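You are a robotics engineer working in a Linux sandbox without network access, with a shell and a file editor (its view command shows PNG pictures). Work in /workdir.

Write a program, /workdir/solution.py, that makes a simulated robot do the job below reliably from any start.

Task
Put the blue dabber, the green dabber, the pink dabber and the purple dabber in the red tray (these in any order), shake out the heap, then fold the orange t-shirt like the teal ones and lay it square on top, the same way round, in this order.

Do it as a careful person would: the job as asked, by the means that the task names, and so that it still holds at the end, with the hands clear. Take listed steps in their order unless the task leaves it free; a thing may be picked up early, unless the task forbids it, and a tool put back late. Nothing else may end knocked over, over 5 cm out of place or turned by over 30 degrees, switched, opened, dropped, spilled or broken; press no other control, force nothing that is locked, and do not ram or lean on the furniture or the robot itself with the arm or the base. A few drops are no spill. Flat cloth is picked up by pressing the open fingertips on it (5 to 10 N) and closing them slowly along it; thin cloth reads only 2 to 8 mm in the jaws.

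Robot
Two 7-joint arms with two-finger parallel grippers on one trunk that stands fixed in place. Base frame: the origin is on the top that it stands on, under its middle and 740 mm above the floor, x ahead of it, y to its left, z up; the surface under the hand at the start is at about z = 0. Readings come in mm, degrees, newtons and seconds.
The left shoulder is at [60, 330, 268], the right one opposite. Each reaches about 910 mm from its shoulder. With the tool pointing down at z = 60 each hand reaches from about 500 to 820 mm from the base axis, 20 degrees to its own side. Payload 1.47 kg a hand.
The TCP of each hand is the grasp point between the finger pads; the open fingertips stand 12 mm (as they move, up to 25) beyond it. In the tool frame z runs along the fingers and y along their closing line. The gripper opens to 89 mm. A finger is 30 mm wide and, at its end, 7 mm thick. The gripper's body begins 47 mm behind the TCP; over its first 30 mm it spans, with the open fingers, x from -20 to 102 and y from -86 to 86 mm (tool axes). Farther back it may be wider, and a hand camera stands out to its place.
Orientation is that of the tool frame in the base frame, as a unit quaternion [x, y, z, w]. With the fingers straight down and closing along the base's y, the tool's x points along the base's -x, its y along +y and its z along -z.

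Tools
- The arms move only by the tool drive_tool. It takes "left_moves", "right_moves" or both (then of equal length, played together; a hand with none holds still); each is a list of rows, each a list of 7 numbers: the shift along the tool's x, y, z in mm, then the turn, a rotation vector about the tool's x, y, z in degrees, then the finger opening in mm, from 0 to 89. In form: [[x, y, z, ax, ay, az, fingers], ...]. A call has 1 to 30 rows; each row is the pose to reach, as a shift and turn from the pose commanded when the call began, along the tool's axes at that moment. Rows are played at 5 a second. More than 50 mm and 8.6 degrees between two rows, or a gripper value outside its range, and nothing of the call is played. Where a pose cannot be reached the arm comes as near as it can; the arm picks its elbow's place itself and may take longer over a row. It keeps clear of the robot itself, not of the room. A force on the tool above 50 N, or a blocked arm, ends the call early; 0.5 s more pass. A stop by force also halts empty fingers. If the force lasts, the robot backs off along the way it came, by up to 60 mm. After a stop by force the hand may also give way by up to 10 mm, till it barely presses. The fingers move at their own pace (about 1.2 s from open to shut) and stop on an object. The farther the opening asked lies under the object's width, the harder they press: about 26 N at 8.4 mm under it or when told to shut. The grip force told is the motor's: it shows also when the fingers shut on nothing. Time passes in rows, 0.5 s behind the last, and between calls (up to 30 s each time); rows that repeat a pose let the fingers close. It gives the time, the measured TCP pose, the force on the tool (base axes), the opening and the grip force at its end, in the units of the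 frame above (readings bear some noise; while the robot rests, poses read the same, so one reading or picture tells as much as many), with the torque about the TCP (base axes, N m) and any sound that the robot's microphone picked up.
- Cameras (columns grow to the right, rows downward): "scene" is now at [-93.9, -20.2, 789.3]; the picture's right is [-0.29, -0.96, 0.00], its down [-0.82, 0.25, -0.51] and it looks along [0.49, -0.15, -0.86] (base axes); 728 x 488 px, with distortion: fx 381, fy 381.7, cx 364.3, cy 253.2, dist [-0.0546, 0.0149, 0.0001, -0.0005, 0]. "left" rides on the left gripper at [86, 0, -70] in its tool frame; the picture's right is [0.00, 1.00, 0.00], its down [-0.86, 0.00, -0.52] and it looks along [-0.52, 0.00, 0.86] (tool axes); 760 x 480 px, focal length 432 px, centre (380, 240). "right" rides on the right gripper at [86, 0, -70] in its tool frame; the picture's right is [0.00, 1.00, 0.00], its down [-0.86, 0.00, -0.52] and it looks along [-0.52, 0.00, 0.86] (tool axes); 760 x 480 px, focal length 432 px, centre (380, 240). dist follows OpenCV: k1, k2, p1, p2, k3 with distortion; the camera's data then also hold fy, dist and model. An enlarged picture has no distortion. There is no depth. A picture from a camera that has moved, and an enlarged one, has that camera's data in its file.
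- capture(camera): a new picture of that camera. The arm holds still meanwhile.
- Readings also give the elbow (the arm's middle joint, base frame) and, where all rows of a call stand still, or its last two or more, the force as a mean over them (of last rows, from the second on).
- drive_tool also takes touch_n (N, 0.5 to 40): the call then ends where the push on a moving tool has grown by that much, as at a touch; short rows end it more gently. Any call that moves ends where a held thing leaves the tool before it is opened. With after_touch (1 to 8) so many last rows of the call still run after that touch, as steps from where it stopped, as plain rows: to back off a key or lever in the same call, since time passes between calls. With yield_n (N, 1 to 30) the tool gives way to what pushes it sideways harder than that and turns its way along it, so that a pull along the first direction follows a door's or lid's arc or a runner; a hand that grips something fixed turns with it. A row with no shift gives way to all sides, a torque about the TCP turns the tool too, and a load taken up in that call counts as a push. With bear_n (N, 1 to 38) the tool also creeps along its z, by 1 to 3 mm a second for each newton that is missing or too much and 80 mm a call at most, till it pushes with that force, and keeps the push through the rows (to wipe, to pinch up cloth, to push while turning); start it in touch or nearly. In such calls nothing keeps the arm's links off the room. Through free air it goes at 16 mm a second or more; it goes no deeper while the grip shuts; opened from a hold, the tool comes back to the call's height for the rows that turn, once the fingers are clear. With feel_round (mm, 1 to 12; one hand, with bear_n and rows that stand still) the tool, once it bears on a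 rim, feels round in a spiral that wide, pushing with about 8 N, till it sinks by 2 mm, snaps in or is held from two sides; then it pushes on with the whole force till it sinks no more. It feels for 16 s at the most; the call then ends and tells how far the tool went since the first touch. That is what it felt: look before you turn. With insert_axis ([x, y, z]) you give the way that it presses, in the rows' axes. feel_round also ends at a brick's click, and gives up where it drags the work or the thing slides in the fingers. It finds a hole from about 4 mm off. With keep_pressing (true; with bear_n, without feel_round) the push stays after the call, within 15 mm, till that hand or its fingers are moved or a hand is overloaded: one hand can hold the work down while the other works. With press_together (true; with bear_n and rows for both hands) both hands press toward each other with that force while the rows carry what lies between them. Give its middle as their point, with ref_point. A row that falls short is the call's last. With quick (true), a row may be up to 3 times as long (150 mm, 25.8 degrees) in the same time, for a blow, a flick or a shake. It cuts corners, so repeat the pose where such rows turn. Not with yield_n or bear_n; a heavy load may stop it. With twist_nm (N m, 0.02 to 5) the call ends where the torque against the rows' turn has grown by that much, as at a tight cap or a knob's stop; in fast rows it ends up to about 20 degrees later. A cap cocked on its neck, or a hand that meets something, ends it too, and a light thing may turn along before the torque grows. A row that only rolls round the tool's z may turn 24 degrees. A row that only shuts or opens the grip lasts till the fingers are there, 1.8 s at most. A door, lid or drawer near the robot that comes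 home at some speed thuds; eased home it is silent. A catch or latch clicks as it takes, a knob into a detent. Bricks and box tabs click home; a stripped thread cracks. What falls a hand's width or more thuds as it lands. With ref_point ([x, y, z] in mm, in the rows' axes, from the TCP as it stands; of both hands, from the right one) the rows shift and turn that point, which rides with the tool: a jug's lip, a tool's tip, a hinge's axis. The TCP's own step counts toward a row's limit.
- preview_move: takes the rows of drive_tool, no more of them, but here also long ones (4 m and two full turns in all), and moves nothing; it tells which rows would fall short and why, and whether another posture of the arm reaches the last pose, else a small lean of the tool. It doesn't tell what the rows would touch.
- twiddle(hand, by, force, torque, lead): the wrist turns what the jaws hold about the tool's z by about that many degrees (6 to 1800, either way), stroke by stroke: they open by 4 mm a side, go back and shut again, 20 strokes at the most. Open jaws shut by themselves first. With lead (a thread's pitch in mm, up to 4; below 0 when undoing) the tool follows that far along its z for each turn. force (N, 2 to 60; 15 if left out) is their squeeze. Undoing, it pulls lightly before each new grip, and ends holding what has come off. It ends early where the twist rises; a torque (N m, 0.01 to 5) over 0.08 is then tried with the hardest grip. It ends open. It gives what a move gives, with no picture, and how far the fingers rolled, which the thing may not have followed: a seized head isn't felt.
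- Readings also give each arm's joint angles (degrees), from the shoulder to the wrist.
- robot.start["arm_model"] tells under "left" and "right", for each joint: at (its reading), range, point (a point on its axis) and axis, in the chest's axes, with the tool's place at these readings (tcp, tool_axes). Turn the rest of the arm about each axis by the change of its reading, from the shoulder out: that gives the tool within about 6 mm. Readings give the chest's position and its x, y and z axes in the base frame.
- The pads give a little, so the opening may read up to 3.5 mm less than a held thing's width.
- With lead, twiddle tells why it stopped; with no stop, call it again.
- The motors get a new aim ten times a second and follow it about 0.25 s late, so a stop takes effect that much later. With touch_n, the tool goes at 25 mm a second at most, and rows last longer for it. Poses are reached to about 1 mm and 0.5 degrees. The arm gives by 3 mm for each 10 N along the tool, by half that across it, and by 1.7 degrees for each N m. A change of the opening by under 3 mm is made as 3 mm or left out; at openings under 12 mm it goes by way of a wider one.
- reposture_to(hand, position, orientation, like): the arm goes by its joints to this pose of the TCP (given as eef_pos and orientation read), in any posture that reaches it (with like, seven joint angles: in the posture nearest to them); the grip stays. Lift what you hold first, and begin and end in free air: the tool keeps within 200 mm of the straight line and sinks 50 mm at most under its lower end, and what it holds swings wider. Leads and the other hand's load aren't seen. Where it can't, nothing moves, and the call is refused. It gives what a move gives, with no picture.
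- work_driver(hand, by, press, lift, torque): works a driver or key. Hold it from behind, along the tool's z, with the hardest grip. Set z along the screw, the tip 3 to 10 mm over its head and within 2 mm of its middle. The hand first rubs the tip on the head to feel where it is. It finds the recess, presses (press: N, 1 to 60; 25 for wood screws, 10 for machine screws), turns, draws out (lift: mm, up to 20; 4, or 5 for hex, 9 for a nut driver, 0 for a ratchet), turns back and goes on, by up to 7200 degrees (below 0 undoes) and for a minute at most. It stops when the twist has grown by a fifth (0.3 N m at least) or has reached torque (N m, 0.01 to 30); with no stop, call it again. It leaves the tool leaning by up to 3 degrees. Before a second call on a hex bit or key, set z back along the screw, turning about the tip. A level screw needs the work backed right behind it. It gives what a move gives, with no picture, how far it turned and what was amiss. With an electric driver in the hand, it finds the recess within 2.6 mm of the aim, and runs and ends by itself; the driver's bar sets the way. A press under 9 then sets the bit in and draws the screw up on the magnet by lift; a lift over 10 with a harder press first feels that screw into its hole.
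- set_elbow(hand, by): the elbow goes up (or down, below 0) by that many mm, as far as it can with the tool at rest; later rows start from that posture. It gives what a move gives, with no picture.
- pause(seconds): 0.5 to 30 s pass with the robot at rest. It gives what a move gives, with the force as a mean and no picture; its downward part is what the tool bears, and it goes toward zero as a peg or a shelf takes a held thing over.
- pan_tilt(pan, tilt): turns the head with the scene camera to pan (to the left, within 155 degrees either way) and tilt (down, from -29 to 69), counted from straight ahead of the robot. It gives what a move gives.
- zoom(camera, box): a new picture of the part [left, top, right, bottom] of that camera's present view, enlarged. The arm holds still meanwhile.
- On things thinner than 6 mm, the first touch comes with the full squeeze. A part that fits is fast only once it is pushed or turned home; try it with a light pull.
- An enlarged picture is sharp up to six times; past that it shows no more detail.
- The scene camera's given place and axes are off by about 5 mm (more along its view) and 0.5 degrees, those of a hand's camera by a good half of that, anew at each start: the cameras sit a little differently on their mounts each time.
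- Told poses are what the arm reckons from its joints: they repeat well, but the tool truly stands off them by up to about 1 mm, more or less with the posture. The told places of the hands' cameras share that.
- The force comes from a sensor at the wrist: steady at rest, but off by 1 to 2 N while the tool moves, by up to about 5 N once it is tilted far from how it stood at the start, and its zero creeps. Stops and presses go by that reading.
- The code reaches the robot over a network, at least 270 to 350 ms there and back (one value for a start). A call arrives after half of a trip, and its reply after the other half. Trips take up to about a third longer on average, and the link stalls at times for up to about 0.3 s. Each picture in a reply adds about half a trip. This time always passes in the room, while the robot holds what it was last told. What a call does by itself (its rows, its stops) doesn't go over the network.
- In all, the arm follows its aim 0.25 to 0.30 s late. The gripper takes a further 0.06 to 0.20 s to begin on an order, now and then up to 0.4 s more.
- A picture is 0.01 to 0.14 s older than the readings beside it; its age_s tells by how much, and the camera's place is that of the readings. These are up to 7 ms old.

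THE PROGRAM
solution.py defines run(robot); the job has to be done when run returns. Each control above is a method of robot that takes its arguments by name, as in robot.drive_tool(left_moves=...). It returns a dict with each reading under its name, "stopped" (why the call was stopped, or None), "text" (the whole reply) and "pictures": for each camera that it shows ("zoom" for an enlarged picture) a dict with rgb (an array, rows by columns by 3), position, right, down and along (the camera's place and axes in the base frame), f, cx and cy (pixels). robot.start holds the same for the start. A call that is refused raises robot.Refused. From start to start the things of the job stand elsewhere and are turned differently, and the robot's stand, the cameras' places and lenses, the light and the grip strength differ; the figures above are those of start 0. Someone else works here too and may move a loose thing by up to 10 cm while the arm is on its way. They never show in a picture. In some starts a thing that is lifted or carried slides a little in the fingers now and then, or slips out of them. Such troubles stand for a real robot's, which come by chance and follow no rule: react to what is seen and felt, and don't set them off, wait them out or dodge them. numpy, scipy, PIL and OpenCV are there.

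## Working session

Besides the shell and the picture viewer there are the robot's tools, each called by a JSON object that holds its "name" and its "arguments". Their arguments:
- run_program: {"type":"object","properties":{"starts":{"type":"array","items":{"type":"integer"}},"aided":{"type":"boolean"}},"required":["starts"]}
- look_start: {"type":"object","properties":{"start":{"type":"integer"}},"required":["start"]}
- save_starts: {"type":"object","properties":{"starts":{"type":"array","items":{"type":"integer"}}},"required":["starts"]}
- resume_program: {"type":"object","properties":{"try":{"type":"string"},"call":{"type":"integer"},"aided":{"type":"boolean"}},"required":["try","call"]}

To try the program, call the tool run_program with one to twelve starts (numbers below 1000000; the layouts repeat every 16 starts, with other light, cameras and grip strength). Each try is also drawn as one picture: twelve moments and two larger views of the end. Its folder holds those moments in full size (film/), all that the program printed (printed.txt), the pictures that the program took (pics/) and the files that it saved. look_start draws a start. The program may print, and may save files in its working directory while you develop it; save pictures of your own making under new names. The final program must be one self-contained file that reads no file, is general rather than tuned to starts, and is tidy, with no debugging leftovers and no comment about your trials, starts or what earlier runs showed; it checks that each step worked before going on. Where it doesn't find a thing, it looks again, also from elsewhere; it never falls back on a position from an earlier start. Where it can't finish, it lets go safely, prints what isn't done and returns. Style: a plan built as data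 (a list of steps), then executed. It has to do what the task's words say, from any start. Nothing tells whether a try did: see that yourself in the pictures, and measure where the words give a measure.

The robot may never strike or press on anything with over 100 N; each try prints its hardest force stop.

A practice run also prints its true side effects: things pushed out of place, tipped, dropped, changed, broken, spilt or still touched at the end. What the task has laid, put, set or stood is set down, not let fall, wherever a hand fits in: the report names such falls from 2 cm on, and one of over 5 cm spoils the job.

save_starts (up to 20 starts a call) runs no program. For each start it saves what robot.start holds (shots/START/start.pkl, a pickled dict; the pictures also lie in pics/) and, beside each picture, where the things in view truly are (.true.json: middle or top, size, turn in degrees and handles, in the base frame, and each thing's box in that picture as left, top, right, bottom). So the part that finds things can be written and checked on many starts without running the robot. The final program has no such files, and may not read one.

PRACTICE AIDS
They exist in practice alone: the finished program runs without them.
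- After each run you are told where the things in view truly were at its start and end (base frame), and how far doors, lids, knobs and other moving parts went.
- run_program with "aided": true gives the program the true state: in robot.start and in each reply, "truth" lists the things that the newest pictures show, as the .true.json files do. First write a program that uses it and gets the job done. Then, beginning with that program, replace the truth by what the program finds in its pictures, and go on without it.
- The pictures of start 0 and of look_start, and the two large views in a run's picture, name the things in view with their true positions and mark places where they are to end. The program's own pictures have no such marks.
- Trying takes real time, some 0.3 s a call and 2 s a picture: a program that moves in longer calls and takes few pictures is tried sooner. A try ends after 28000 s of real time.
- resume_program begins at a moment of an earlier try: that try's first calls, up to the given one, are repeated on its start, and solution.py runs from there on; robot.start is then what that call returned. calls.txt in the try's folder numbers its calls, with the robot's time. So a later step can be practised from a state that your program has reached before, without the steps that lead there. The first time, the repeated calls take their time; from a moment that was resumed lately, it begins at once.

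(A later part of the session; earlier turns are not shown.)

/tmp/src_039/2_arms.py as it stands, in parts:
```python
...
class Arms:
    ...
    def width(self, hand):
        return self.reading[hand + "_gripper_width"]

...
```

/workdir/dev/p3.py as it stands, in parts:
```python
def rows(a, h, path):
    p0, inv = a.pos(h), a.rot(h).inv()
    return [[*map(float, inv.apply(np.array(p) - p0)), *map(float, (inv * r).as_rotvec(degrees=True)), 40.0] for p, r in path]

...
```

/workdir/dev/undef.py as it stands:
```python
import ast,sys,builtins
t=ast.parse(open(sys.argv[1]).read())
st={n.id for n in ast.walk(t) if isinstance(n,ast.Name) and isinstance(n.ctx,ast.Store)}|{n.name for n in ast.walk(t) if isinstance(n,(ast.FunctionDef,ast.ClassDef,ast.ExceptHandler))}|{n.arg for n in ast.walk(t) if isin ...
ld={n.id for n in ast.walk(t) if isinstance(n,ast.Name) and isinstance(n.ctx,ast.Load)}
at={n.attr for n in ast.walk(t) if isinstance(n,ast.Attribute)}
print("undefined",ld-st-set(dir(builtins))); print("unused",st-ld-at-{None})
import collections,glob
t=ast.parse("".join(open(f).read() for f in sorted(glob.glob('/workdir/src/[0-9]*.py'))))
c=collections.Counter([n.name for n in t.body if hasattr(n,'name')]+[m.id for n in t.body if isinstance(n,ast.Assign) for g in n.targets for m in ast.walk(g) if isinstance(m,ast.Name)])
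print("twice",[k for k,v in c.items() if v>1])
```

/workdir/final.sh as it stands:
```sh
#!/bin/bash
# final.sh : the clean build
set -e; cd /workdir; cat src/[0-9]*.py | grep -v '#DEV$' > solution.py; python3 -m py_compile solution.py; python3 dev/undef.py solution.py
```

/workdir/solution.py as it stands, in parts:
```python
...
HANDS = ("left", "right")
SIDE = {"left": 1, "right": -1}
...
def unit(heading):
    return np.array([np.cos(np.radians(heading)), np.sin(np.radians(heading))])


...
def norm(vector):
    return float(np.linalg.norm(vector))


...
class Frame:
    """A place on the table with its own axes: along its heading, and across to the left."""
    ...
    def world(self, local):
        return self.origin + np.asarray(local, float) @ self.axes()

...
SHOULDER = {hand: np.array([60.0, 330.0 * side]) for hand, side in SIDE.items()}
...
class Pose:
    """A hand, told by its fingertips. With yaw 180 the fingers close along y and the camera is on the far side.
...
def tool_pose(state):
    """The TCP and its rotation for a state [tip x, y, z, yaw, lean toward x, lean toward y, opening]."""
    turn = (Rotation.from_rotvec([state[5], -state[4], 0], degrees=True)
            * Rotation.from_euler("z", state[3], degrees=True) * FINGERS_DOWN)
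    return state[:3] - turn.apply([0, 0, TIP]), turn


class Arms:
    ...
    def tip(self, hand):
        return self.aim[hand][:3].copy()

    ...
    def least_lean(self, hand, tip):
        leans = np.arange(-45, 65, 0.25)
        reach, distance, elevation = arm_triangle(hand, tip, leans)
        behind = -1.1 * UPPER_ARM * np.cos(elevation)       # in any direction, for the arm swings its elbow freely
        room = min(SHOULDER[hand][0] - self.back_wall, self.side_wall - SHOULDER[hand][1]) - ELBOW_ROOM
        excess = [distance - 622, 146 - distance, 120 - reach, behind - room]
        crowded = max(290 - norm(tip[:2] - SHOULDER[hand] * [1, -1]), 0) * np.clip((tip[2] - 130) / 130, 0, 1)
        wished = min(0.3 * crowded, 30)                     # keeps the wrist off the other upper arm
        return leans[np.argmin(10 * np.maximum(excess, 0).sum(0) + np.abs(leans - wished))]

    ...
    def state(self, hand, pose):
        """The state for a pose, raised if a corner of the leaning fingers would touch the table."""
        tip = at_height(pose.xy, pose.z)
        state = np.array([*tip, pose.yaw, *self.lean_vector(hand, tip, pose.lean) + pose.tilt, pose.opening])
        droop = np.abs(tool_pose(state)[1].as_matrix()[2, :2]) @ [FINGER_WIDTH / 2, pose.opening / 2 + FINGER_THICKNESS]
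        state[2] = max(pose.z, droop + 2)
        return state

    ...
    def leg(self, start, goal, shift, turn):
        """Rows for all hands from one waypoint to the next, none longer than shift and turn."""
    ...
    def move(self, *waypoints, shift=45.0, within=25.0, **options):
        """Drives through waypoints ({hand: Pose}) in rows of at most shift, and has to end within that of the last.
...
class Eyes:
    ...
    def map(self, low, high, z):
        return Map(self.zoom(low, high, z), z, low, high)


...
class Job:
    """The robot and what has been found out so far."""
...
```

```bash
cd /workdir; cp /tmp/solution_039.py solution.py; python3 - <<'EOF'
t=open('solution.py').read()
a="crowded = max(290 - norm(tip[:2] - SHOULDER[hand] * [1, -1]), 0) * np.clip((tip[2] - 130) / 130, 0, 1)"
assert a in t
t=t.replace(a,"other = SHOULDER[hand] * [1, -1] + [np.interp(tip[2], *VAR[0]), 0]\n        crowded = max(290 - norm(tip[:2] - other), 0) * np.clip((tip[2] - 130) / 130, 0, 1)")
open('solution.py','w').write(t)
EOF
cat >> solution.py <<'EOF'

VARS = [((280, 380), (0, 0)), ((280, 380), (0, 110)), ((280, 310), (0, 110)), ((280, 310), (0, 140))]
VAR = [VARS[2]]
def run(robot):
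    job = Job(robot); arms = job.arms
    arms.back_wall = 658 - 850; arms.side_wall = 750
    for h in HANDS: arms.aim[h][6] = 0
    def at(o, heading, span, z, lean=None):
        return {h: Pose(np.array(o, float) + SIDE[h] * span / 2 * unit(heading + 90), z, heading + (0 if h == 'left' else 180), lean=lean if h == 'left' else None) for h in HANDS}
    def prev(o, heading, var):
        VAR[0] = var
        now = {h: arms.aim[h] for h in HANDS}; rows = {h: [] for h in HANDS}
        place = Frame(np.array(o, float), heading + 180)
        for share, z, span in ((.5, 445, 385), (0, 375, 385), (0, 295, 385), (.3, 212, 385), (.6, 130, 340), (.9, 68, 340), (1, 14, 340)):
            way = at(place.world([150 * (1 - 2 * share), 0]), heading, span, z)
            goal = {h: arms.state(h, way[h]) for h in HANDS}
            for h, s in arms.leg(now, goal, 45, 8).items(): rows[h] += s
            now = goal
        moves = {}
        for hand, states in rows.items():
            origin, turn = tool_pose(arms.aim[hand])
            moves[hand + "_moves"] = [np.r_[turn.inv().apply(p - origin), (turn.inv() * r).as_rotvec(degrees=True), state[6]].tolist() for state, (p, r) in zip(states, map(tool_pose, states))][:30]
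        t = robot.preview_move(**moves)['text']
        VAR[0] = VARS[2]
        if t.startswith('every'): return 'ok'
        import re
        k = int(re.search(r'row (\d+)', t).group(1)) - 1
        return t[:5] + str(np.round(rows['left'][k][[0, 1, 2, 5]]).astype(int).tolist()) + ('meet' if 'meet' in t else t[30:110])
    for o, heading in (((380, -5), 86), ((408, -5), 90), ((408, -50), 82), ((380, -50), 94), ((368, -10), 90), ((395, -30), 98), ((350, -50), 90), ((350, -90), 86), ((325, -20), 90)):
        arms.move(at(o, heading, 385, 445), within=100)
        print(o, heading, [prev(o, heading, v) for v in VARS])
EOF
```

```text
(no output)
```

{"name": "resume_program", "arguments": {"try": "039_start35007", "call": 98}}

```text
start 35007: the program ran to its end; ended at 184 s after 45 calls; force stops 0; side effects: smock is still touched; picture: runs/042_start35007/film.png
truly, at the start (base frame, mm): dabber middle [592.0, -397.0, 31.0], turned -91.0 degrees; red tray top [329.0, -324.0, 4.0], turned 81.0 degrees; dabber middle [594.0, -317.0, 31.0], turned -91.0 degrees; dabber middle [520.0, -395.0, 31.0], turned -91.0 degrees; dabber middle [522.0, -315.0, 31.0], turned -91.0 degrees; orange t-shirt middle [405.0, -37.0, 33.0], its own corners (two of the hem, then the upper outer ends) [[331.0, -35.0, 2.0], [395.0, -30.0, 2.0], [446.0, -134.0, 1.0], [348.0, 41.0, 1.0]], the middle of its top edge [494.0, -54.0, 2.0], 20% lying open; red tray middle [329.0, -324.0, 15.0], turned 81.0 degrees; white palette middle [557.0, -356.0, 5.0], turned 89.0 degrees; grey shirt tray middle [202.0, -613.0, 43.0], turned 88.0 degrees; folded teal t-shirt middle [439.0, 258.0, 31.0], turned 75.0 degrees; folded teal t-shirt middle [430.0, 258.0, 10.0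], turned 72.0 degrees
truly, at the end (base frame, mm): dabber middle [294.0, -355.0, 31.0], turned -90.0 degrees; red tray top [329.0, -324.0, 4.0], turned 81.0 degrees; dabber middle [307.0, -282.0, 31.0], turned -82.0 degrees; dabber middle [355.0, -365.0, 31.0], turned -90.0 degrees; dabber middle [367.0, -293.0, 31.0], turned -86.0 degrees; orange t-shirt middle [291.0, -24.0, 346.0], its own corners (two of the hem, then the upper outer ends) [[131.0, -46.0, 185.0], [421.0, -20.0, 148.0], [519.0, -22.0, 445.0], [125.0, -29.0, 434.0]], the middle of its top edge [306.0, -17.0, 316.0], 16% lying open
(380, -5) 86 ['ok', 'ok', 'ok', 'ok']
(408, -5) 90 ['left [216, -95, 403, -2]meet', 'left [216, -155, 375, -29]meet', 'left [216, -155, 375, -29]meet', 'left [216, -155, 375, -29]meet']
(408, -50) 82 ['left [207, -97, 410, -4]meet', 'ok', 'ok', 'ok']
(380, -50) 94 ['left [190, -93, 431, -6]meet', 'left [195, -163, 398, -29]meet', 'left [195, -163, 398, -29]meet', 'left [195, -163, 398, -29]meet']
(368, -10) 90 ['left [176, -100, 403, -9]meet', 'ok', 'ok', 'ok']
(395, -30) 98 ['left [209, -86, 431, -1]meet', 'left [218, -156, 398, -29]meet', 'left [218, -156, 398, -29]meet', 'left [218, -156, 398, -29]meet']
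(350, -50) 90 ['ok', 'ok', 'ok', 'ok']
(350, -90) 86 ['left [148, -226, 375, -30]meet', 'left [148, -226, 375, -30]meet', 'left [148, -226, 375, -30]meet', 'left [148, -226, 375, -30]meet']
(325, -20) 90 ['ok', 'ok', 'ok', 'ok']
```

```bash
cd /workdir; python3 - <<'EOF'
def sub(f,a,b):
    t=open(f).read(); assert t.count(a)==1,(f,a,t.count(a)); open(f,'w').write(t.replace(a,b))
tail=open('solution.py').read().split('\nVARS = ')[1]
sub('src/2_arms.py','''        crowded = max(290 - norm(tip[:2] - SHOULDER[hand] * [1, -1]), 0) * np.clip((tip[2] - 130) / 130, 0, 1)
        wished = min(0.3 * crowded, 30)                     # keeps the wrist off the other upper arm
''','''        high = np.clip((tip[2] - 280) / 100, 0, 1)
        other_arm = SHOULDER[hand] * [1, -1] + [110 * high, 0]      # it slopes up from its shoulder to its elbow
        crowded = max(290 - norm(tip[:2] - other_arm), 0) * np.clip((tip[2] - 130) / 130, 0, 1)
        wished = min(0.3 * crowded, 30 + 12 * high)                 # keeps the wrist off it
''')
import subprocess; subprocess.run('./final.sh')
tail=tail.replace('for v in VARS]','for v in VARS[:1]]').replace("        print(o, heading,","        print(arms.reading['left_elbow'], o, heading,")
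tail+='''        if o in ((380, -5), (368, -10), (325, -20)):
            place = Frame(np.array(o, float), heading + 180)
            for z in (375, 295):
                arms.move(at(place.world([150, 0]), heading, 385, z), within=200)
                print('   real', np.round(arms.tip('left')), arms.reading['left_elbow'], np.round(arms.reading['left_joint angles']), arms.reading['left_contact_force'], arms.width('left'))
            arms.move(at(place.world([150, 0]), heading, 385, 375), within=200)
'''
open('solution.py','a').write('\nVARS = '+tail)
EOF
```

```text
undefined set()
unused {'_', 'run'}
twice []
```

{"name": "resume_program", "arguments": {"try": "039_start35007", "call": 98}}

```text
start 35007: the program ran to its end; ended at 191 s after 27 calls; force stops 0; side effects: smock is still touched; picture: runs/043_start35007/film.png
truly, at the start (base frame, mm): dabber middle [592.0, -397.0, 31.0], turned -91.0 degrees; red tray top [329.0, -324.0, 4.0], turned 81.0 degrees; dabber middle [594.0, -317.0, 31.0], turned -91.0 degrees; dabber middle [520.0, -395.0, 31.0], turned -91.0 degrees; dabber middle [522.0, -315.0, 31.0], turned -91.0 degrees; orange t-shirt middle [405.0, -37.0, 33.0], its own corners (two of the hem, then the upper outer ends) [[331.0, -35.0, 2.0], [395.0, -30.0, 2.0], [446.0, -134.0, 1.0], [348.0, 41.0, 1.0]], the middle of its top edge [494.0, -54.0, 2.0], 20% lying open; red tray middle [329.0, -324.0, 15.0], turned 81.0 degrees; white palette middle [557.0, -356.0, 5.0], turned 89.0 degrees; grey shirt tray middle [202.0, -613.0, 43.0], turned 88.0 degrees; folded teal t-shirt middle [439.0, 258.0, 31.0], turned 75.0 degrees; folded teal t-shirt middle [430.0, 258.0, 10.0], turned 72.0 degrees
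truly, at the end (base frame, mm): dabber middle [294.0, -355.0, 31.0], turned -90.0 degrees; dabber middle [355.0, -365.0, 31.0], turned -90.0 degrees; dabber middle [367.0, -293.0, 31.0], turned -86.0 degrees; orange t-shirt middle [289.0, -177.0, 282.0], its own corners (two of the hem, then the upper outer ends) [[123.0, -211.0, 134.0], [409.0, -175.0, 82.0], [518.0, -170.0, 375.0], [124.0, -185.0, 372.0]], the middle of its top edge [306.0, -175.0, 246.0], 16% lying open; white palette middle [557.0, -356.0, 5.0], turned 89.0 degrees
[14.9, 358.0, 561.0] (380, -5) 86 ['ok']
   real [ 178. -141.  375.] [-5.0, 379.9, 553.9] [ 51. -25.  21. 124.  14.  50. -28.] [-0.1, 1.3, -0.3] 4.5
   real [ 178. -141.  295.] [11.0, 355.0, 561.0] [ 50. -19.  24. 128.  12.  47. -27.] [0.0, 0.8, -0.2] 4.5
[29.0, 340.0, 564.1] (408, -5) 90 ['ok']
[41.0, 327.1, 565.0] (408, -50) 82 ['ok']
[30.2, 334.1, 563.9] (380, -50) 94 ['left [198, -213, 375, -40]meet']
[18.9, 347.9, 562.2] (368, -10) 90 ['ok']
   real [ 176. -160.  375.] [-4.0, 382.0, 554.0] [ 52. -25.  21. 127.  16.  41. -25.] [0.2, 1.2, -0.1] 4.5
   real [ 176. -160.  295.] [13.0, 354.2, 561.0] [ 51. -19.  24. 130.  13.  40. -23.] [0.1, 1.1, 0.0] 4.5
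[38.8, 326.2, 564.9] (395, -30) 98 ['left [218, -156, 398, -31]meet']
[28.1, 335.9, 563.9] (350, -50) 90 ['ok']
[17.1, 350.9, 561.8] (350, -90) 86 ['ok']
[13.9, 352.1, 561.1] (325, -20) 90 ['ok']
   real [ 132. -170.  375.] [-12.1, 388.0, 551.1] [ 52. -27.  24. 128.  21.  40. -24.] [-0.2, 1.1, -0.1] 4.0
   real [ 132. -170.  295.] [1.0, 364.0, 558.3] [ 51. -21.  28. 133.  19.  35. -22.] [0.0, 1.1, 0.2] 4.0
```

```bash
cd /workdir; ./final.sh; cp solution.py /tmp/solution_044.py; rm -rf /tmp/src_044; cp -r src /tmp/src_044; diff /tmp/solution_039.py solution.py; for n in 200000 210002 220005 230012 240015 250003 260011 270007 280014 290015 300003 310010; do echo -n "$n:$((n%16)) "; done
```

```text
undefined set()
unused {'run', '_'}
twice []
177,178c177,180
<         crowded = max(290 - norm(tip[:2] - SHOULDER[hand] * [1, -1]), 0) * np.clip((tip[2] - 130) / 130, 0, 1)
<         wished = min(0.3 * crowded, 30)                     # keeps the wrist off the other upper arm
---
>         high = np.clip((tip[2] - 280) / 100, 0, 1)
>         other_arm = SHOULDER[hand] * [1, -1] + [110 * high, 0]      # it slopes up from its shoulder to its elbow
>         crowded = max(290 - norm(tip[:2] - other_arm), 0) * np.clip((tip[2] - 130) / 130, 0, 1)
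>         wished = min(0.3 * crowded, 30 + 12 * high)                 # keeps the wrist off it
200000:0 210002:2 220005:5 230012:12 240015:15 250003:3 260011:11 270007:7 280014:14 290015:15 300003:3 310010:10 
```

{"name": "run_program", "arguments": {"starts": [200000,210002,220005,230012,240015,250003,260011,270007,280014,290015,300003,310010]}}

```text
start 200000: the program ran to its end; ended at 617 s after 330 calls; force stops 0; side effects: none; picture: runs/044_start200000/film.png
truly, at the start (base frame, mm): dabber middle [461.0, -480.0, 31.0], turned -93.0 degrees; red tray top [264.0, -322.0, 4.0], turned 93.0 degrees; dabber middle [465.0, -400.0, 31.0], turned -93.0 degrees; dabber middle [389.0, -476.0, 31.0], turned -93.0 degrees; dabber middle [393.0, -396.0, 31.0], turned -93.0 degrees; orange t-shirt middle [305.0, -37.0, 33.0], its own corners (two of the hem, then the upper outer ends) [[231.0, -35.0, 2.0], [295.0, -30.0, 2.0], [346.0, -134.0, 1.0], [248.0, 41.0, 1.0]], the middle of its top edge [394.0, -54.0, 2.0], 20% lying open; white palette middle [427.0, -438.0, 5.0], turned 87.0 degrees; red tray middle [264.0, -322.0, 15.0], turned 93.0 degrees; grey shirt tray middle [98.0, -604.0, 43.0], turned 88.0 degrees; folded teal t-shirt middle [365.0, 315.0, 31.0], turned 118.0 degrees
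truly, at the end (base frame, mm): dabber middle [229.0, -287.0, 31.0], turned -58.0 degrees; red tray top [264.0, -322.0, 4.0], turned 93.0 degrees; dabber middle [234.0, -360.0, 31.0], turned -93.0 degrees; dabber middle [290.0, -284.0, 31.0], turned -58.0 degrees; dabber middle [293.0, -357.0, 31.0], turned -88.0 degrees; orange t-shirt middle [371.0, 318.0, 54.0], its own corners (two of the hem, then the upper outer ends) [[309.0, 226.0, 51.0], [251.0, 316.0, 48.0], [354.0, 278.0, 54.0], [321.0, 317.0, 49.0]], the middle of its top edge [263.0, 281.0, 45.0], 29% lying open; folded teal t-shirt middle [365.0, 316.0, 31.0], turned 118.0 degrees; white palette middle [427.0, -438.0, 5.0], turned 87.0 degrees; folded teal t-shirt middle [359.0, 311.0, 10.0], turned 116.0 degrees; red tray middle [264.0, -322.0, 15.0], turned 93.0 degrees
fold in the left side: the fingers do not hold the cloth
fold in the left side: the shirt does not lie straight and flat
Done.

start 210002: the program ran to its end; ended at 382 s after 197 calls; force stops 0; side effects: none; picture: runs/044_start210002/film.png
truly, at the start (base frame, mm): dabber middle [411.0, -395.0, 31.0], turned 112.0 degrees; red tray top [241.0, -291.0, 4.0], turned 114.0 degrees; dabber middle [441.0, -470.0, 31.0], turned 112.0 degrees; dabber middle [478.0, -369.0, 31.0], turned 112.0 degrees; dabber middle [507.0, -443.0, 31.0], turned 112.0 degrees; orange t-shirt middle [305.0, 13.0, 33.0], its own corners (two of the hem, then the upper outer ends) [[231.0, 15.0, 2.0], [295.0, 20.0, 2.0], [346.0, -84.0, 1.0], [248.0, 91.0, 1.0]], the middle of its top edge [394.0, -4.0, 2.0], 20% lying open; white palette middle [459.0, -419.0, 5.0], turned -68.0 degrees; red tray middle [241.0, -291.0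, 15.0], turned 114.0 degrees; grey shirt tray middle [136.0, -561.0, 43.0], turned 89.0 degrees
truly, at the end (base frame, mm): dabber middle [205.0, -267.0, 31.0], turned 147.0 degrees; red tray top [241.0, -291.0, 4.0], turned 114.0 degrees; dabber middle [234.0, -336.0, 31.0], turned 131.0 degrees; dabber middle [259.0, -243.0, 31.0], turned 141.0 degrees; dabber middle [289.0, -311.0, 31.0], turned 131.0 degrees; orange t-shirt middle [394.0, 358.0, 55.0], its own corners (two of the hem, then the upper outer ends) [[285.0, 355.0, 50.0], [332.0, 444.0, 53.0], [359.0, 388.0, 52.0], [347.0, 388.0, 59.0]], the middle of its top edge [292.0, 409.0, 44.0], 28% lying open; folded teal t-shirt middle [381.0, 364.0, 31.0], turned 62.0 degrees; folded teal t-shirt middle [372.0, 360.0, 10.0], turned 60.0 degrees; white palette middle [459.0, -419.0, 5.0], turned -68.0 degrees; red tray middle [241.0, -291.0, 15.0], turned 114.0 degrees; grey shirt tray middle [136.0, -561.0, 43.0], turned 89.0 degrees
Done.

start 220005: the program ran to its end; ended at 356 s after 190 calls; force stops 0; side effects: none; picture: runs/044_start220005/film.png
truly, at the start (base frame, mm): dabber middle [403.0, -346.0, 31.0], turned 157.0 degrees; red tray top [249.0, -317.0, 4.0], turned 88.0 degrees; dabber middle [477.0, -377.0, 31.0], turned 157.0 degrees; dabber middle [431.0, -279.0, 31.0], turned 157.0 degrees; dabber middle [505.0, -310.0, 31.0], turned 157.0 degrees; orange t-shirt middle [295.0, -53.0, 33.0], its own corners (two of the hem, then the upper outer ends) [[369.0, -55.0, 2.0], [305.0, -60.0, 2.0], [254.0, 44.0, 1.0], [352.0, -131.0, 1.0]], the middle of its top edge [206.0, -36.0, 2.0], 20% lying open; white palette middle [454.0, -328.0, 5.0], turned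 -23.0 degrees; red tray middle [249.0, -317.0, 15.0], turned 88.0 degrees; folded teal t-shirt middle [349.0, 259.0, 31.0], turned 102.0 degrees; folded teal t-shirt middle [338.0, 247.0, 10.0], turned 100.0 degrees; grey shirt tray middle [64.0, -611.0, 43.0], turned 87.0 degrees
truly, at the end (base frame, mm): dabber middle [219.0, -347.0, 31.0], turned 152.0 degrees; red tray top [249.0, -317.0, 4.0], turned 88.0 degrees; dabber middle [218.0, -274.0, 31.0], turned -177.0 degrees; dabber middle [277.0, -349.0, 31.0], turned 144.0 degrees; dabber middle [278.0, -276.0, 31.0], turned 167.0 degrees; orange t-shirt middle [357.0, 259.0, 55.0], its own corners (two of the hem, then the upper outer ends) [[265.0, 167.0, 47.0], [257.0, 279.0, 53.0], [320.0, 279.0, 52.0], [313.0, 245.0, 46.0]], the middle of its top edge [245.0, 231.0, 43.0], 28% lying open; white palette middle [454.0, -328.0, 5.0], turned -23.0 degrees; folded teal t-shirt middle [349.0, 259.0, 31.0], turned 102.0 degrees; folded teal t-shirt middle [338.0, 247.0, 10.0], turned 100.0 degrees; red tray middle [249.0, -317.0, 15.0], turned 88.0 degrees
Done.

start 230012: the program ran to its end; ended at 384 s after 196 calls; force stops 0; side effects: none; picture: runs/044_start230012/film.png
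truly, at the start (base frame, mm): dabber middle [553.0, -432.0, 31.0], turned -82.0 degrees; red tray top [321.0, -320.0, 4.0], turned 84.0 degrees; dabber middle [542.0, -353.0, 31.0], turned -82.0 degrees; dabber middle [482.0, -442.0, 31.0], turned -82.0 degrees; dabber middle [471.0, -363.0, 31.0], turned -82.0 degrees; orange t-shirt middle [355.0, 13.0, 33.0], its own corners (two of the hem, then the upper outer ends) [[281.0, 15.0, 2.0], [345.0, 20.0, 2.0], [396.0, -84.0, 1.0], [298.0, 91.0, 1.0]], the middle of its top edge [444.0, -4.0, 2.0], 20% lying open; red tray middle [321.0, -320.0, 15.0], turned 84.0 degrees; grey shirt tray middle [137.0, -559.0, 43.0], turned 91.0 degrees; white palette middle [512.0, -398.0, 5.0], turned 98.0 degrees
truly, at the end (base frame, mm): dabber middle [277.0, -357.0, 31.0], turned -69.0 degrees; red tray top [321.0, -320.0, 4.0], turned 84.0 degrees; dabber middle [290.0, -282.0, 31.0], turned -67.0 degrees; dabber middle [339.0, -360.0, 31.0], turned -73.0 degrees; dabber middle [350.0, -289.0, 31.0], turned -69.0 degrees; orange t-shirt middle [444.0, 381.0, 55.0], its own corners (two of the hem, then the upper outer ends) [[330.0, 371.0, 49.0], [371.0, 454.0, 56.0], [395.0, 376.0, 60.0], [435.0, 429.0, 50.0]], the middle of its top edge [332.0, 415.0, 43.0], 28% lying open; folded teal t-shirt middle [433.0, 380.0, 31.0], turned 67.0 degrees; folded teal t-shirt middle [424.0, 376.0, 10.0], turned 65.0 degrees; white palette middle [512.0, -398.0, 5.0], turned 98.0 degrees; red tray middle [321.0, -320.0, 15.0], turned 84.0 degrees; grey shirt tray middle [137.0, -559.0, 43.0], turned 91.0 degrees
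Done.

start 240015: the program ran to its end; ended at 374 s after 196 calls; force stops 0; side effects: none; picture: runs/044_start240015/film.png
truly, at the start (base frame, mm): dabber middle [592.0, -397.0, 31.0], turned -91.0 degrees; red tray top [329.0, -325.0, 4.0], turned 81.0 degrees; dabber middle [594.0, -317.0, 31.0], turned -91.0 degrees; dabber middle [520.0, -396.0, 31.0], turned -91.0 degrees; dabber middle [522.0, -316.0, 31.0], turned -91.0 degrees; orange t-shirt middle [405.0, -37.0, 33.0], its own corners (two of the hem, then the upper outer ends) [[331.0, -35.0, 2.0], [395.0, -30.0, 2.0], [446.0, -134.0, 1.0], [348.0, 41.0, 1.0]], the middle of its top edge [494.0, -54.0, 2.0], 20% lying open; grey shirt tray middle [202.0, -613.0, 43.0], turned 88.0 degrees; red tray middle [329.0, -325.0, 15.0], turned 81.0 degrees; folded teal t-shirt middle [440.0, 258.0, 31.0], turned 75.0 degrees; folded teal t-shirt middle [430.0, 258.0, 10.0], turned 72.0 degrees; white palette middle [557.0, -356.0, 5.0], turned 89.0 degrees
truly, at the end (base frame, mm): dabber middle [294.0, -355.0, 31.0], turned -90.0 degrees; red tray top [329.0, -324.0, 4.0], turned 81.0 degrees; dabber middle [306.0, -284.0, 31.0], turned -81.0 degrees; dabber middle [352.0, -366.0, 31.0], turned -90.0 degrees; dabber middle [365.0, -294.0, 31.0], turned -85.0 degrees; orange t-shirt middle [447.0, 254.0, 54.0], its own corners (two of the hem, then the upper outer ends) [[341.0, 244.0, 44.0], [362.0, 334.0, 51.0], [409.0, 233.0, 55.0], [431.0, 316.0, 51.0]], the middle of its top edge [335.0, 283.0, 43.0], 27% lying open; folded teal t-shirt middle [440.0, 258.0, 31.0], turned 75.0 degrees; red tray middle [329.0, -324.0, 15.0], turned 81.0 degrees; folded teal t-shirt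 middle [430.0, 258.0, 10.0], turned 72.0 degrees; white palette middle [557.0, -356.0, 5.0], turned 89.0 degrees; grey shirt tray middle [202.0, -613.0, 43.0], turned 88.0 degrees
Done.

start 250003: the program ran to its end; ended at 369 s after 197 calls; force stops 0; side effects: none; picture: runs/044_start250003/film.png
truly, at the start (base frame, mm): dabber middle [572.0, -489.0, 31.0], turned -117.0 degrees; red tray top [303.0, -338.0, 4.0], turned 107.0 degrees; dabber middle [608.0, -417.0, 31.0], turned -117.0 degrees; dabber middle [508.0, -457.0, 31.0], turned -117.0 degrees; dabber middle [544.0, -385.0, 31.0], turned -117.0 degrees; orange t-shirt middle [405.0, -37.0, 33.0], its own corners (two of the hem, then the upper outer ends) [[331.0, -35.0, 2.0], [395.0, -30.0, 2.0], [446.0, -134.0, 1.0], [348.0, 41.0, 1.0]], the middle of its top edge [494.0, -54.0, 2.0], 20% lying open; red tray middle [303.0, -338.0, 15.0], turned 107.0 degrees; white palette middle [558.0, -437.0, 5.0], turned 63.0 degrees; grey shirt tray middle [220.0, -600.0, 43.0], turned 88.0 degrees
truly, at the end (base frame, mm): dabber middle [261.0, -316.0, 31.0], turned -95.0 degrees; red tray top [303.0, -338.0, 4.0], turned 107.0 degrees; dabber middle [282.0, -383.0, 31.0], turned -121.0 degrees; dabber middle [318.0, -297.0, 31.0], turned -92.0 degrees; dabber middle [339.0, -366.0, 31.0], turned -117.0 degrees; orange t-shirt middle [482.0, 351.0, 55.0], its own corners (two of the hem, then the upper outer ends) [[379.0, 350.0, 49.0], [402.0, 430.0, 48.0], [433.0, 346.0, 61.0], [468.0, 398.0, 50.0]], the middle of its top edge [369.0, 387.0, 43.0], 28% lying open; folded teal t-shirt middle [475.0, 351.0, 31.0], turned 69.0 degrees; folded teal t-shirt middle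 [466.0, 348.0, 10.0], turned 66.0 degrees; red tray middle [303.0, -338.0, 15.0], turned 107.0 degrees; white palette middle [558.0, -437.0, 5.0], turned 63.0 degrees; grey shirt tray middle [220.0, -600.0, 43.0], turned 88.0 degrees
Done.

start 260011: the program ran to its end; ended at 374 s after 194 calls; force stops 0; side effects: none; picture: runs/044_start260011/film.png
truly, at the start (base frame, mm): dabber middle [501.0, -314.0, 31.0], turned 85.0 degrees; red tray top [321.0, -301.0, 4.0], turned 94.0 degrees; dabber middle [494.0, -394.0, 31.0], turned 85.0 degrees; dabber middle [572.0, -320.0, 31.0], turned 85.0 degrees; dabber middle [565.0, -400.0, 31.0], turned 85.0 degrees; orange t-shirt middle [395.0, -3.0, 33.0], its own corners (two of the hem, then the upper outer ends) [[469.0, -5.0, 2.0], [405.0, -10.0, 2.0], [354.0, 94.0, 1.0], [452.0, -81.0, 1.0]], the middle of its top edge [306.0, 14.0, 2.0], 20% lying open; grey shirt tray middle [222.0, -553.0, 43.0], turned 90.0 degrees; red tray middle [321.0, -301.0, 15.0], turned 94.0 degrees; white palette middle [533.0, -357.0, 5.0], turned -95.0 degrees; folded teal t-shirt middle [490.0, 364.0, 31.0], turned 84.0 degrees; folded teal t-shirt middle [480.0, 367.0, 10.0], turned 81.0 degrees
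truly, at the end (base frame, mm): dabber middle [289.0, -339.0, 31.0], turned 81.0 degrees; red tray top [321.0, -301.0, 4.0], turned 94.0 degrees; dabber middle [285.0, -267.0, 31.0], turned 109.0 degrees; dabber middle [349.0, -336.0, 31.0], turned 83.0 degrees; dabber middle [344.0, -263.0, 31.0], turned 107.0 degrees; orange t-shirt middle [493.0, 368.0, 54.0], its own corners (two of the hem, then the upper outer ends) [[395.0, 333.0, 51.0], [398.0, 414.0, 50.0], [428.0, 347.0, 51.0], [472.0, 412.0, 51.0]], the middle of its top edge [376.0, 370.0, 42.0], 28% lying open; folded teal t-shirt middle [490.0, 364.0, 31.0], turned 84.0 degrees; folded teal t-shirt middle [480.0, 367.0, 10.0], turned 81.0 degrees; white palette middle [533.0, -357.0, 5.0], turned -95.0 degrees; red tray middle [321.0, -301.0, 15.0], turned 94.0 degrees; grey shirt tray middle [222.0, -553.0, 43.0], turned 90.0 degrees
Done.

start 270007: the program ran to its end; ended at 380 s after 197 calls; force stops 0; side effects: none; picture: runs/044_start270007/film.png
truly, at the start (base frame, mm): dabber middle [543.0, -319.0, 31.0], turned -74.0 degrees; red tray top [259.0, -260.0, 4.0], turned 62.0 degrees; dabber middle [521.0, -242.0, 31.0], turned -74.0 degrees; dabber middle [474.0, -339.0, 31.0], turned -74.0 degrees; dabber middle [452.0, -262.0, 31.0], turned -74.0 degrees; orange t-shirt middle [355.0, 13.0, 33.0], its own corners (two of the hem, then the upper outer ends) [[281.0, 15.0, 2.0], [345.0, 20.0, 2.0], [396.0, -84.0, 1.0], [298.0, 91.0, 1.0]], the middle of its top edge [444.0, -4.0, 2.0], 20% lying open; white palette middle [497.0, -290.0, 5.0], turned 106.0 degrees; folded teal t-shirt middle [381.0, 295.0, 31.0], turned 89.0 degrees
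truly, at the end (base frame, mm): dabber middle [211.0, -276.0, 31.0], turned -55.0 degrees; red tray top [259.0, -260.0, 4.0], turned 62.0 degrees; dabber middle [265.0, -302.0, 31.0], turned -78.0 degrees; dabber middle [244.0, -211.0, 31.0], turned -40.0 degrees; dabber middle [298.0, -240.0, 31.0], turned -63.0 degrees; orange t-shirt middle [387.0, 297.0, 56.0], its own corners (two of the hem, then the upper outer ends) [[283.0, 256.0, 48.0], [298.0, 328.0, 52.0], [339.0, 352.0, 57.0], [353.0, 308.0, 67.0]], the middle of its top edge [277.0, 301.0, 43.0], 26% lying open; folded teal t-shirt middle [381.0, 295.0, 31.0], turned 89.0 degrees; folded teal t-shirt middle [371.0, 294.0, 10.0], turned 86.0 degrees; white palette middle [497.0, -290.0, 5.0], turned 106.0 degrees; red tray middle [259.0, -260.0, 15.0], turned 62.0 degrees; grey shirt tray middle [127.0, -553.0, 43.0], turned 89.0 degrees
Done.

start 280014: the program ran to its end; ended at 344 s after 190 calls; force stops 0; side effects: none; picture: runs/044_start280014/film.png
truly, at the start (base frame, mm): dabber middle [542.0, -356.0, 31.0], turned 69.0 degrees; red tray top [299.0, -248.0, 4.0], turned 88.0 degrees; dabber middle [513.0, -431.0, 31.0], turned 69.0 degrees; dabber middle [609.0, -382.0, 31.0], turned 69.0 degrees; dabber middle [581.0, -457.0, 31.0], turned 69.0 degrees; orange t-shirt middle [395.0, -3.0, 33.0], its own corners (two of the hem, then the upper outer ends) [[469.0, -5.0, 2.0], [405.0, -10.0, 2.0], [354.0, 94.0, 1.0], [452.0, -81.0, 1.0]], the middle of its top edge [306.0, 14.0, 2.0], 20% lying open; grey shirt tray middle [189.0, -550.0, 43.0], turned 90.0 degrees; white palette middle [561.0, -406.0, 5.0], turned -111.0 degrees; red tray middle [299.0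, -248.0, 15.0], turned 88.0 degrees
truly, at the end (base frame, mm): dabber middle [270.0, -278.0, 31.0], turned 86.0 degrees; red tray top [299.0, -248.0, 4.0], turned 88.0 degrees; dabber middle [269.0, -206.0, 31.0], turned 112.0 degrees; dabber middle [329.0, -281.0, 31.0], turned 85.0 degrees; dabber middle [328.0, -208.0, 31.0], turned 107.0 degrees; orange t-shirt middle [446.0, 322.0, 55.0], its own corners (two of the hem, then the upper outer ends) [[363.0, 272.0, 44.0], [354.0, 363.0, 56.0], [402.0, 304.0, 56.0], [414.0, 369.0, 53.0]], the middle of its top edge [331.0, 307.0, 43.0], 28% lying open; folded teal t-shirt middle [442.0, 321.0, 31.0], turned 91.0 degrees; folded teal t-shirt middle [432.0, 318.0, 10.0], turned 88.0 degrees; white palette middle [561.0, -406.0, 5.0], turned -111.0 degrees; red tray middle [299.0, -248.0, 15.0], turned 88.0 degrees; grey shirt tray middle [189.0, -550.0, 43.0], turned 90.0 degrees
Done.

start 290015: the program ran to its end; ended at 375 s after 195 calls; force stops 0; side effects: none; picture: runs/044_start290015/film.png
truly, at the start (base frame, mm): dabber middle [592.0, -397.0, 31.0], turned -91.0 degrees; red tray top [329.0, -324.0, 4.0], turned 81.0 degrees; dabber middle [594.0, -317.0, 31.0], turned -91.0 degrees; dabber middle [520.0, -395.0, 31.0], turned -91.0 degrees; dabber middle [522.0, -315.0, 31.0], turned -91.0 degrees; orange t-shirt middle [405.0, -37.0, 33.0], its own corners (two of the hem, then the upper outer ends) [[331.0, -35.0, 2.0], [395.0, -30.0, 2.0], [446.0, -134.0, 1.0], [348.0, 41.0, 1.0]], the middle of its top edge [494.0, -54.0, 2.0], 20% lying open; red tray middle [329.0, -324.0, 15.0], turned 81.0 degrees; folded teal t-shirt middle [439.0, 258.0, 31.0],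 turned 75.0 degrees; white palette middle [557.0, -356.0, 5.0], turned 89.0 degrees; folded teal t-shirt middle [430.0, 258.0, 10.0], turned 72.0 degrees; grey shirt tray middle [202.0, -613.0, 43.0], turned 88.0 degrees
truly, at the end (base frame, mm): dabber middle [289.0, -353.0, 31.0], turned -90.0 degrees; red tray top [329.0, -324.0, 4.0], turned 81.0 degrees; dabber middle [301.0, -284.0, 31.0], turned -81.0 degrees; dabber middle [348.0, -364.0, 31.0], turned -90.0 degrees; dabber middle [361.0, -292.0, 31.0], turned -86.0 degrees; orange t-shirt middle [446.0, 257.0, 54.0], its own corners (two of the hem, then the upper outer ends) [[325.0, 244.0, 51.0], [354.0, 322.0, 47.0], [417.0, 353.0, 59.0], [440.0, 320.0, 51.0]], the middle of its top edge [332.0, 263.0, 51.0], 26% lying open; folded teal t-shirt middle [440.0, 258.0, 31.0], turned 75.0 degrees; red tray middle [329.0, -324.0, 15.0], turned 81.0 degrees; folded teal t-shirt middle [430.0, 258.0, 10.0], turned 72.0 degrees; white palette middle [557.0, -356.0, 5.0], turned 89.0 degrees; grey shirt tray middle [202.0, -613.0, 43.0], turned 88.0 degrees
Done.

start 300003: the program ran to its end; ended at 784 s after 395 calls; force stops 0; side effects: none; picture: runs/044_start300003/film.png
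truly, at the start (base frame, mm): dabber middle [572.0, -489.0, 31.0], turned -117.0 degrees; red tray top [303.0, -338.0, 4.0], turned 107.0 degrees; dabber middle [608.0, -418.0, 31.0], turned -117.0 degrees; dabber middle [508.0, -457.0, 31.0], turned -117.0 degrees; dabber middle [544.0, -385.0, 31.0], turned -117.0 degrees; orange t-shirt middle [405.0, -37.0, 33.0], its own corners (two of the hem, then the upper outer ends) [[331.0, -35.0, 2.0], [395.0, -30.0, 2.0], [446.0, -134.0, 1.0], [348.0, 41.0, 1.0]], the middle of its top edge [494.0, -54.0, 2.0], 20% lying open; white palette middle [558.0, -437.0, 5.0], turned 63.0 degrees; red tray middle [303.0, -338.0, 15.0], turned 107.0 degrees; grey shirt tray middle [220.0, -600.0, 43.0], turned 88.0 degrees
truly, at the end (base frame, mm): dabber middle [261.0, -307.0, 31.0], turned -94.0 degrees; red tray top [303.0, -338.0, 4.0], turned 107.0 degrees; dabber middle [286.0, -377.0, 31.0], turned -120.0 degrees; dabber middle [319.0, -289.0, 31.0], turned -93.0 degrees; dabber middle [343.0, -358.0, 31.0], turned -116.0 degrees; orange t-shirt middle [481.0, 351.0, 57.0], its own corners (two of the hem, then the upper outer ends) [[382.0, 343.0, 52.0], [404.0, 429.0, 47.0], [435.0, 345.0, 67.0], [445.0, 359.0, 63.0]], the middle of its top edge [370.0, 388.0, 43.0], 28% lying open; folded teal t-shirt middle [475.0, 351.0, 31.0], turned 69.0 degrees; folded teal t-shirt middle [466.0, 348.0, 10.0], turned 66.0 degrees; red tray middle [303.0, -338.0, 15.0], turned 107.0 degrees; white palette middle [558.0, -437.0, 5.0], turned 63.0 degrees; grey shirt tray middle [220.0, -600.0, 43.0], turned 88.0 degrees
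see that it lies square on the pile: the collar does not show in the middle
Done.

start 310010: the program ran to its end; ended at 393 s after 206 calls; force stops 0; side effects: none; picture: runs/044_start310010/film.png
truly, at the start (base frame, mm): dabber middle [517.0, -429.0, 31.0], turned -93.0 degrees; red tray top [241.0, -314.0, 4.0], turned 89.0 degrees; dabber middle [521.0, -349.0, 31.0], turned -93.0 degrees; dabber middle [445.0, -425.0, 31.0], turned -93.0 degrees; dabber middle [449.0, -345.0, 31.0], turned -93.0 degrees; orange t-shirt middle [355.0, -37.0, 33.0], its own corners (two of the hem, then the upper outer ends) [[281.0, -35.0, 2.0], [345.0, -30.0, 2.0], [396.0, -134.0, 1.0], [298.0, 41.0, 1.0]], the middle of its top edge [444.0, -54.0, 2.0], 20% lying open; white palette middle [483.0, -387.0, 5.0], turned 87.0 degrees; red tray middle [241.0, -314.0, 15.0], turned 89.0 degrees; grey shirt tray middle [121.0, -603.0, 43.0], turned 90.0 degrees
truly, at the end (base frame, mm): dabber middle [210.0, -351.0, 31.0], turned -88.0 degrees; red tray top [241.0, -314.0, 4.0], turned 89.0 degrees; dabber middle [212.0, -277.0, 31.0], turned -72.0 degrees; dabber middle [269.0, -350.0, 31.0], turned -85.0 degrees; dabber middle [270.0, -279.0, 31.0], turned -77.0 degrees; orange t-shirt middle [416.0, 329.0, 55.0], its own corners (two of the hem, then the upper outer ends) [[331.0, 271.0, 43.0], [304.0, 358.0, 51.0], [388.0, 299.0, 64.0], [382.0, 370.0, 56.0]], the middle of its top edge [305.0, 310.0, 43.0], 27% lying open; folded teal t-shirt middle [406.0, 333.0, 31.0], turned 97.0 degrees; folded teal t-shirt middle [395.0, 323.0, 10.0], turned 95.0 degrees; white palette middle [483.0, -387.0, 5.0], turned 87.0 degrees; red tray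 middle [241.0, -314.0, 15.0], turned 89.0 degrees
Done.
```

```bash
cd /workdir; python3 dev/judge.py 044
```

```text
200000  size [217 199] turn -3.0 edges near/right/far/left [ 0  6 -4 10] out 3 collar 16
210002  size [220 204] turn 1.5 edges near/right/far/left [-3  8  0  9] out 4 collar -4
220005  size [222 200] turn -0.8 edges near/right/far/left [ 5  8 -6  7] out 8 collar -2
230012  size [222 187] turn 2.2 edges near/right/far/left [ 4 -2 -3  4] out 4 collar -4
240015  size [219 190] turn 0.0 edges near/right/far/left [ 3  8 -6 -3] out 4 collar 4
250003  size [225 192] turn 3.5 edges near/right/far/left [14  1 -5  9] out 2 collar 4
260011  size [219 201] turn 4.2 edges near/right/far/left [12  5 -9 11] out 8 collar 0
270007  size [222 180] turn -1.5 edges near/right/far/left [ 3 -5 -4  1] out 2 collar -12
280014  size [221 195] turn 4.5 edges near/right/far/left [ 7  7 -3  2] out 6 collar -10
290015  size [219 196] turn 4.0 edges near/right/far/left [ 2 10 -4  5] out 10 collar -16
300003  size [222 195] turn 3.2 edges near/right/far/left [ 8  2 -6  8] out 10 collar -6
310010  size [222 185] turn 4.8 edges near/right/far/left [ 7  9  1 -4] out 2 collar 6
```

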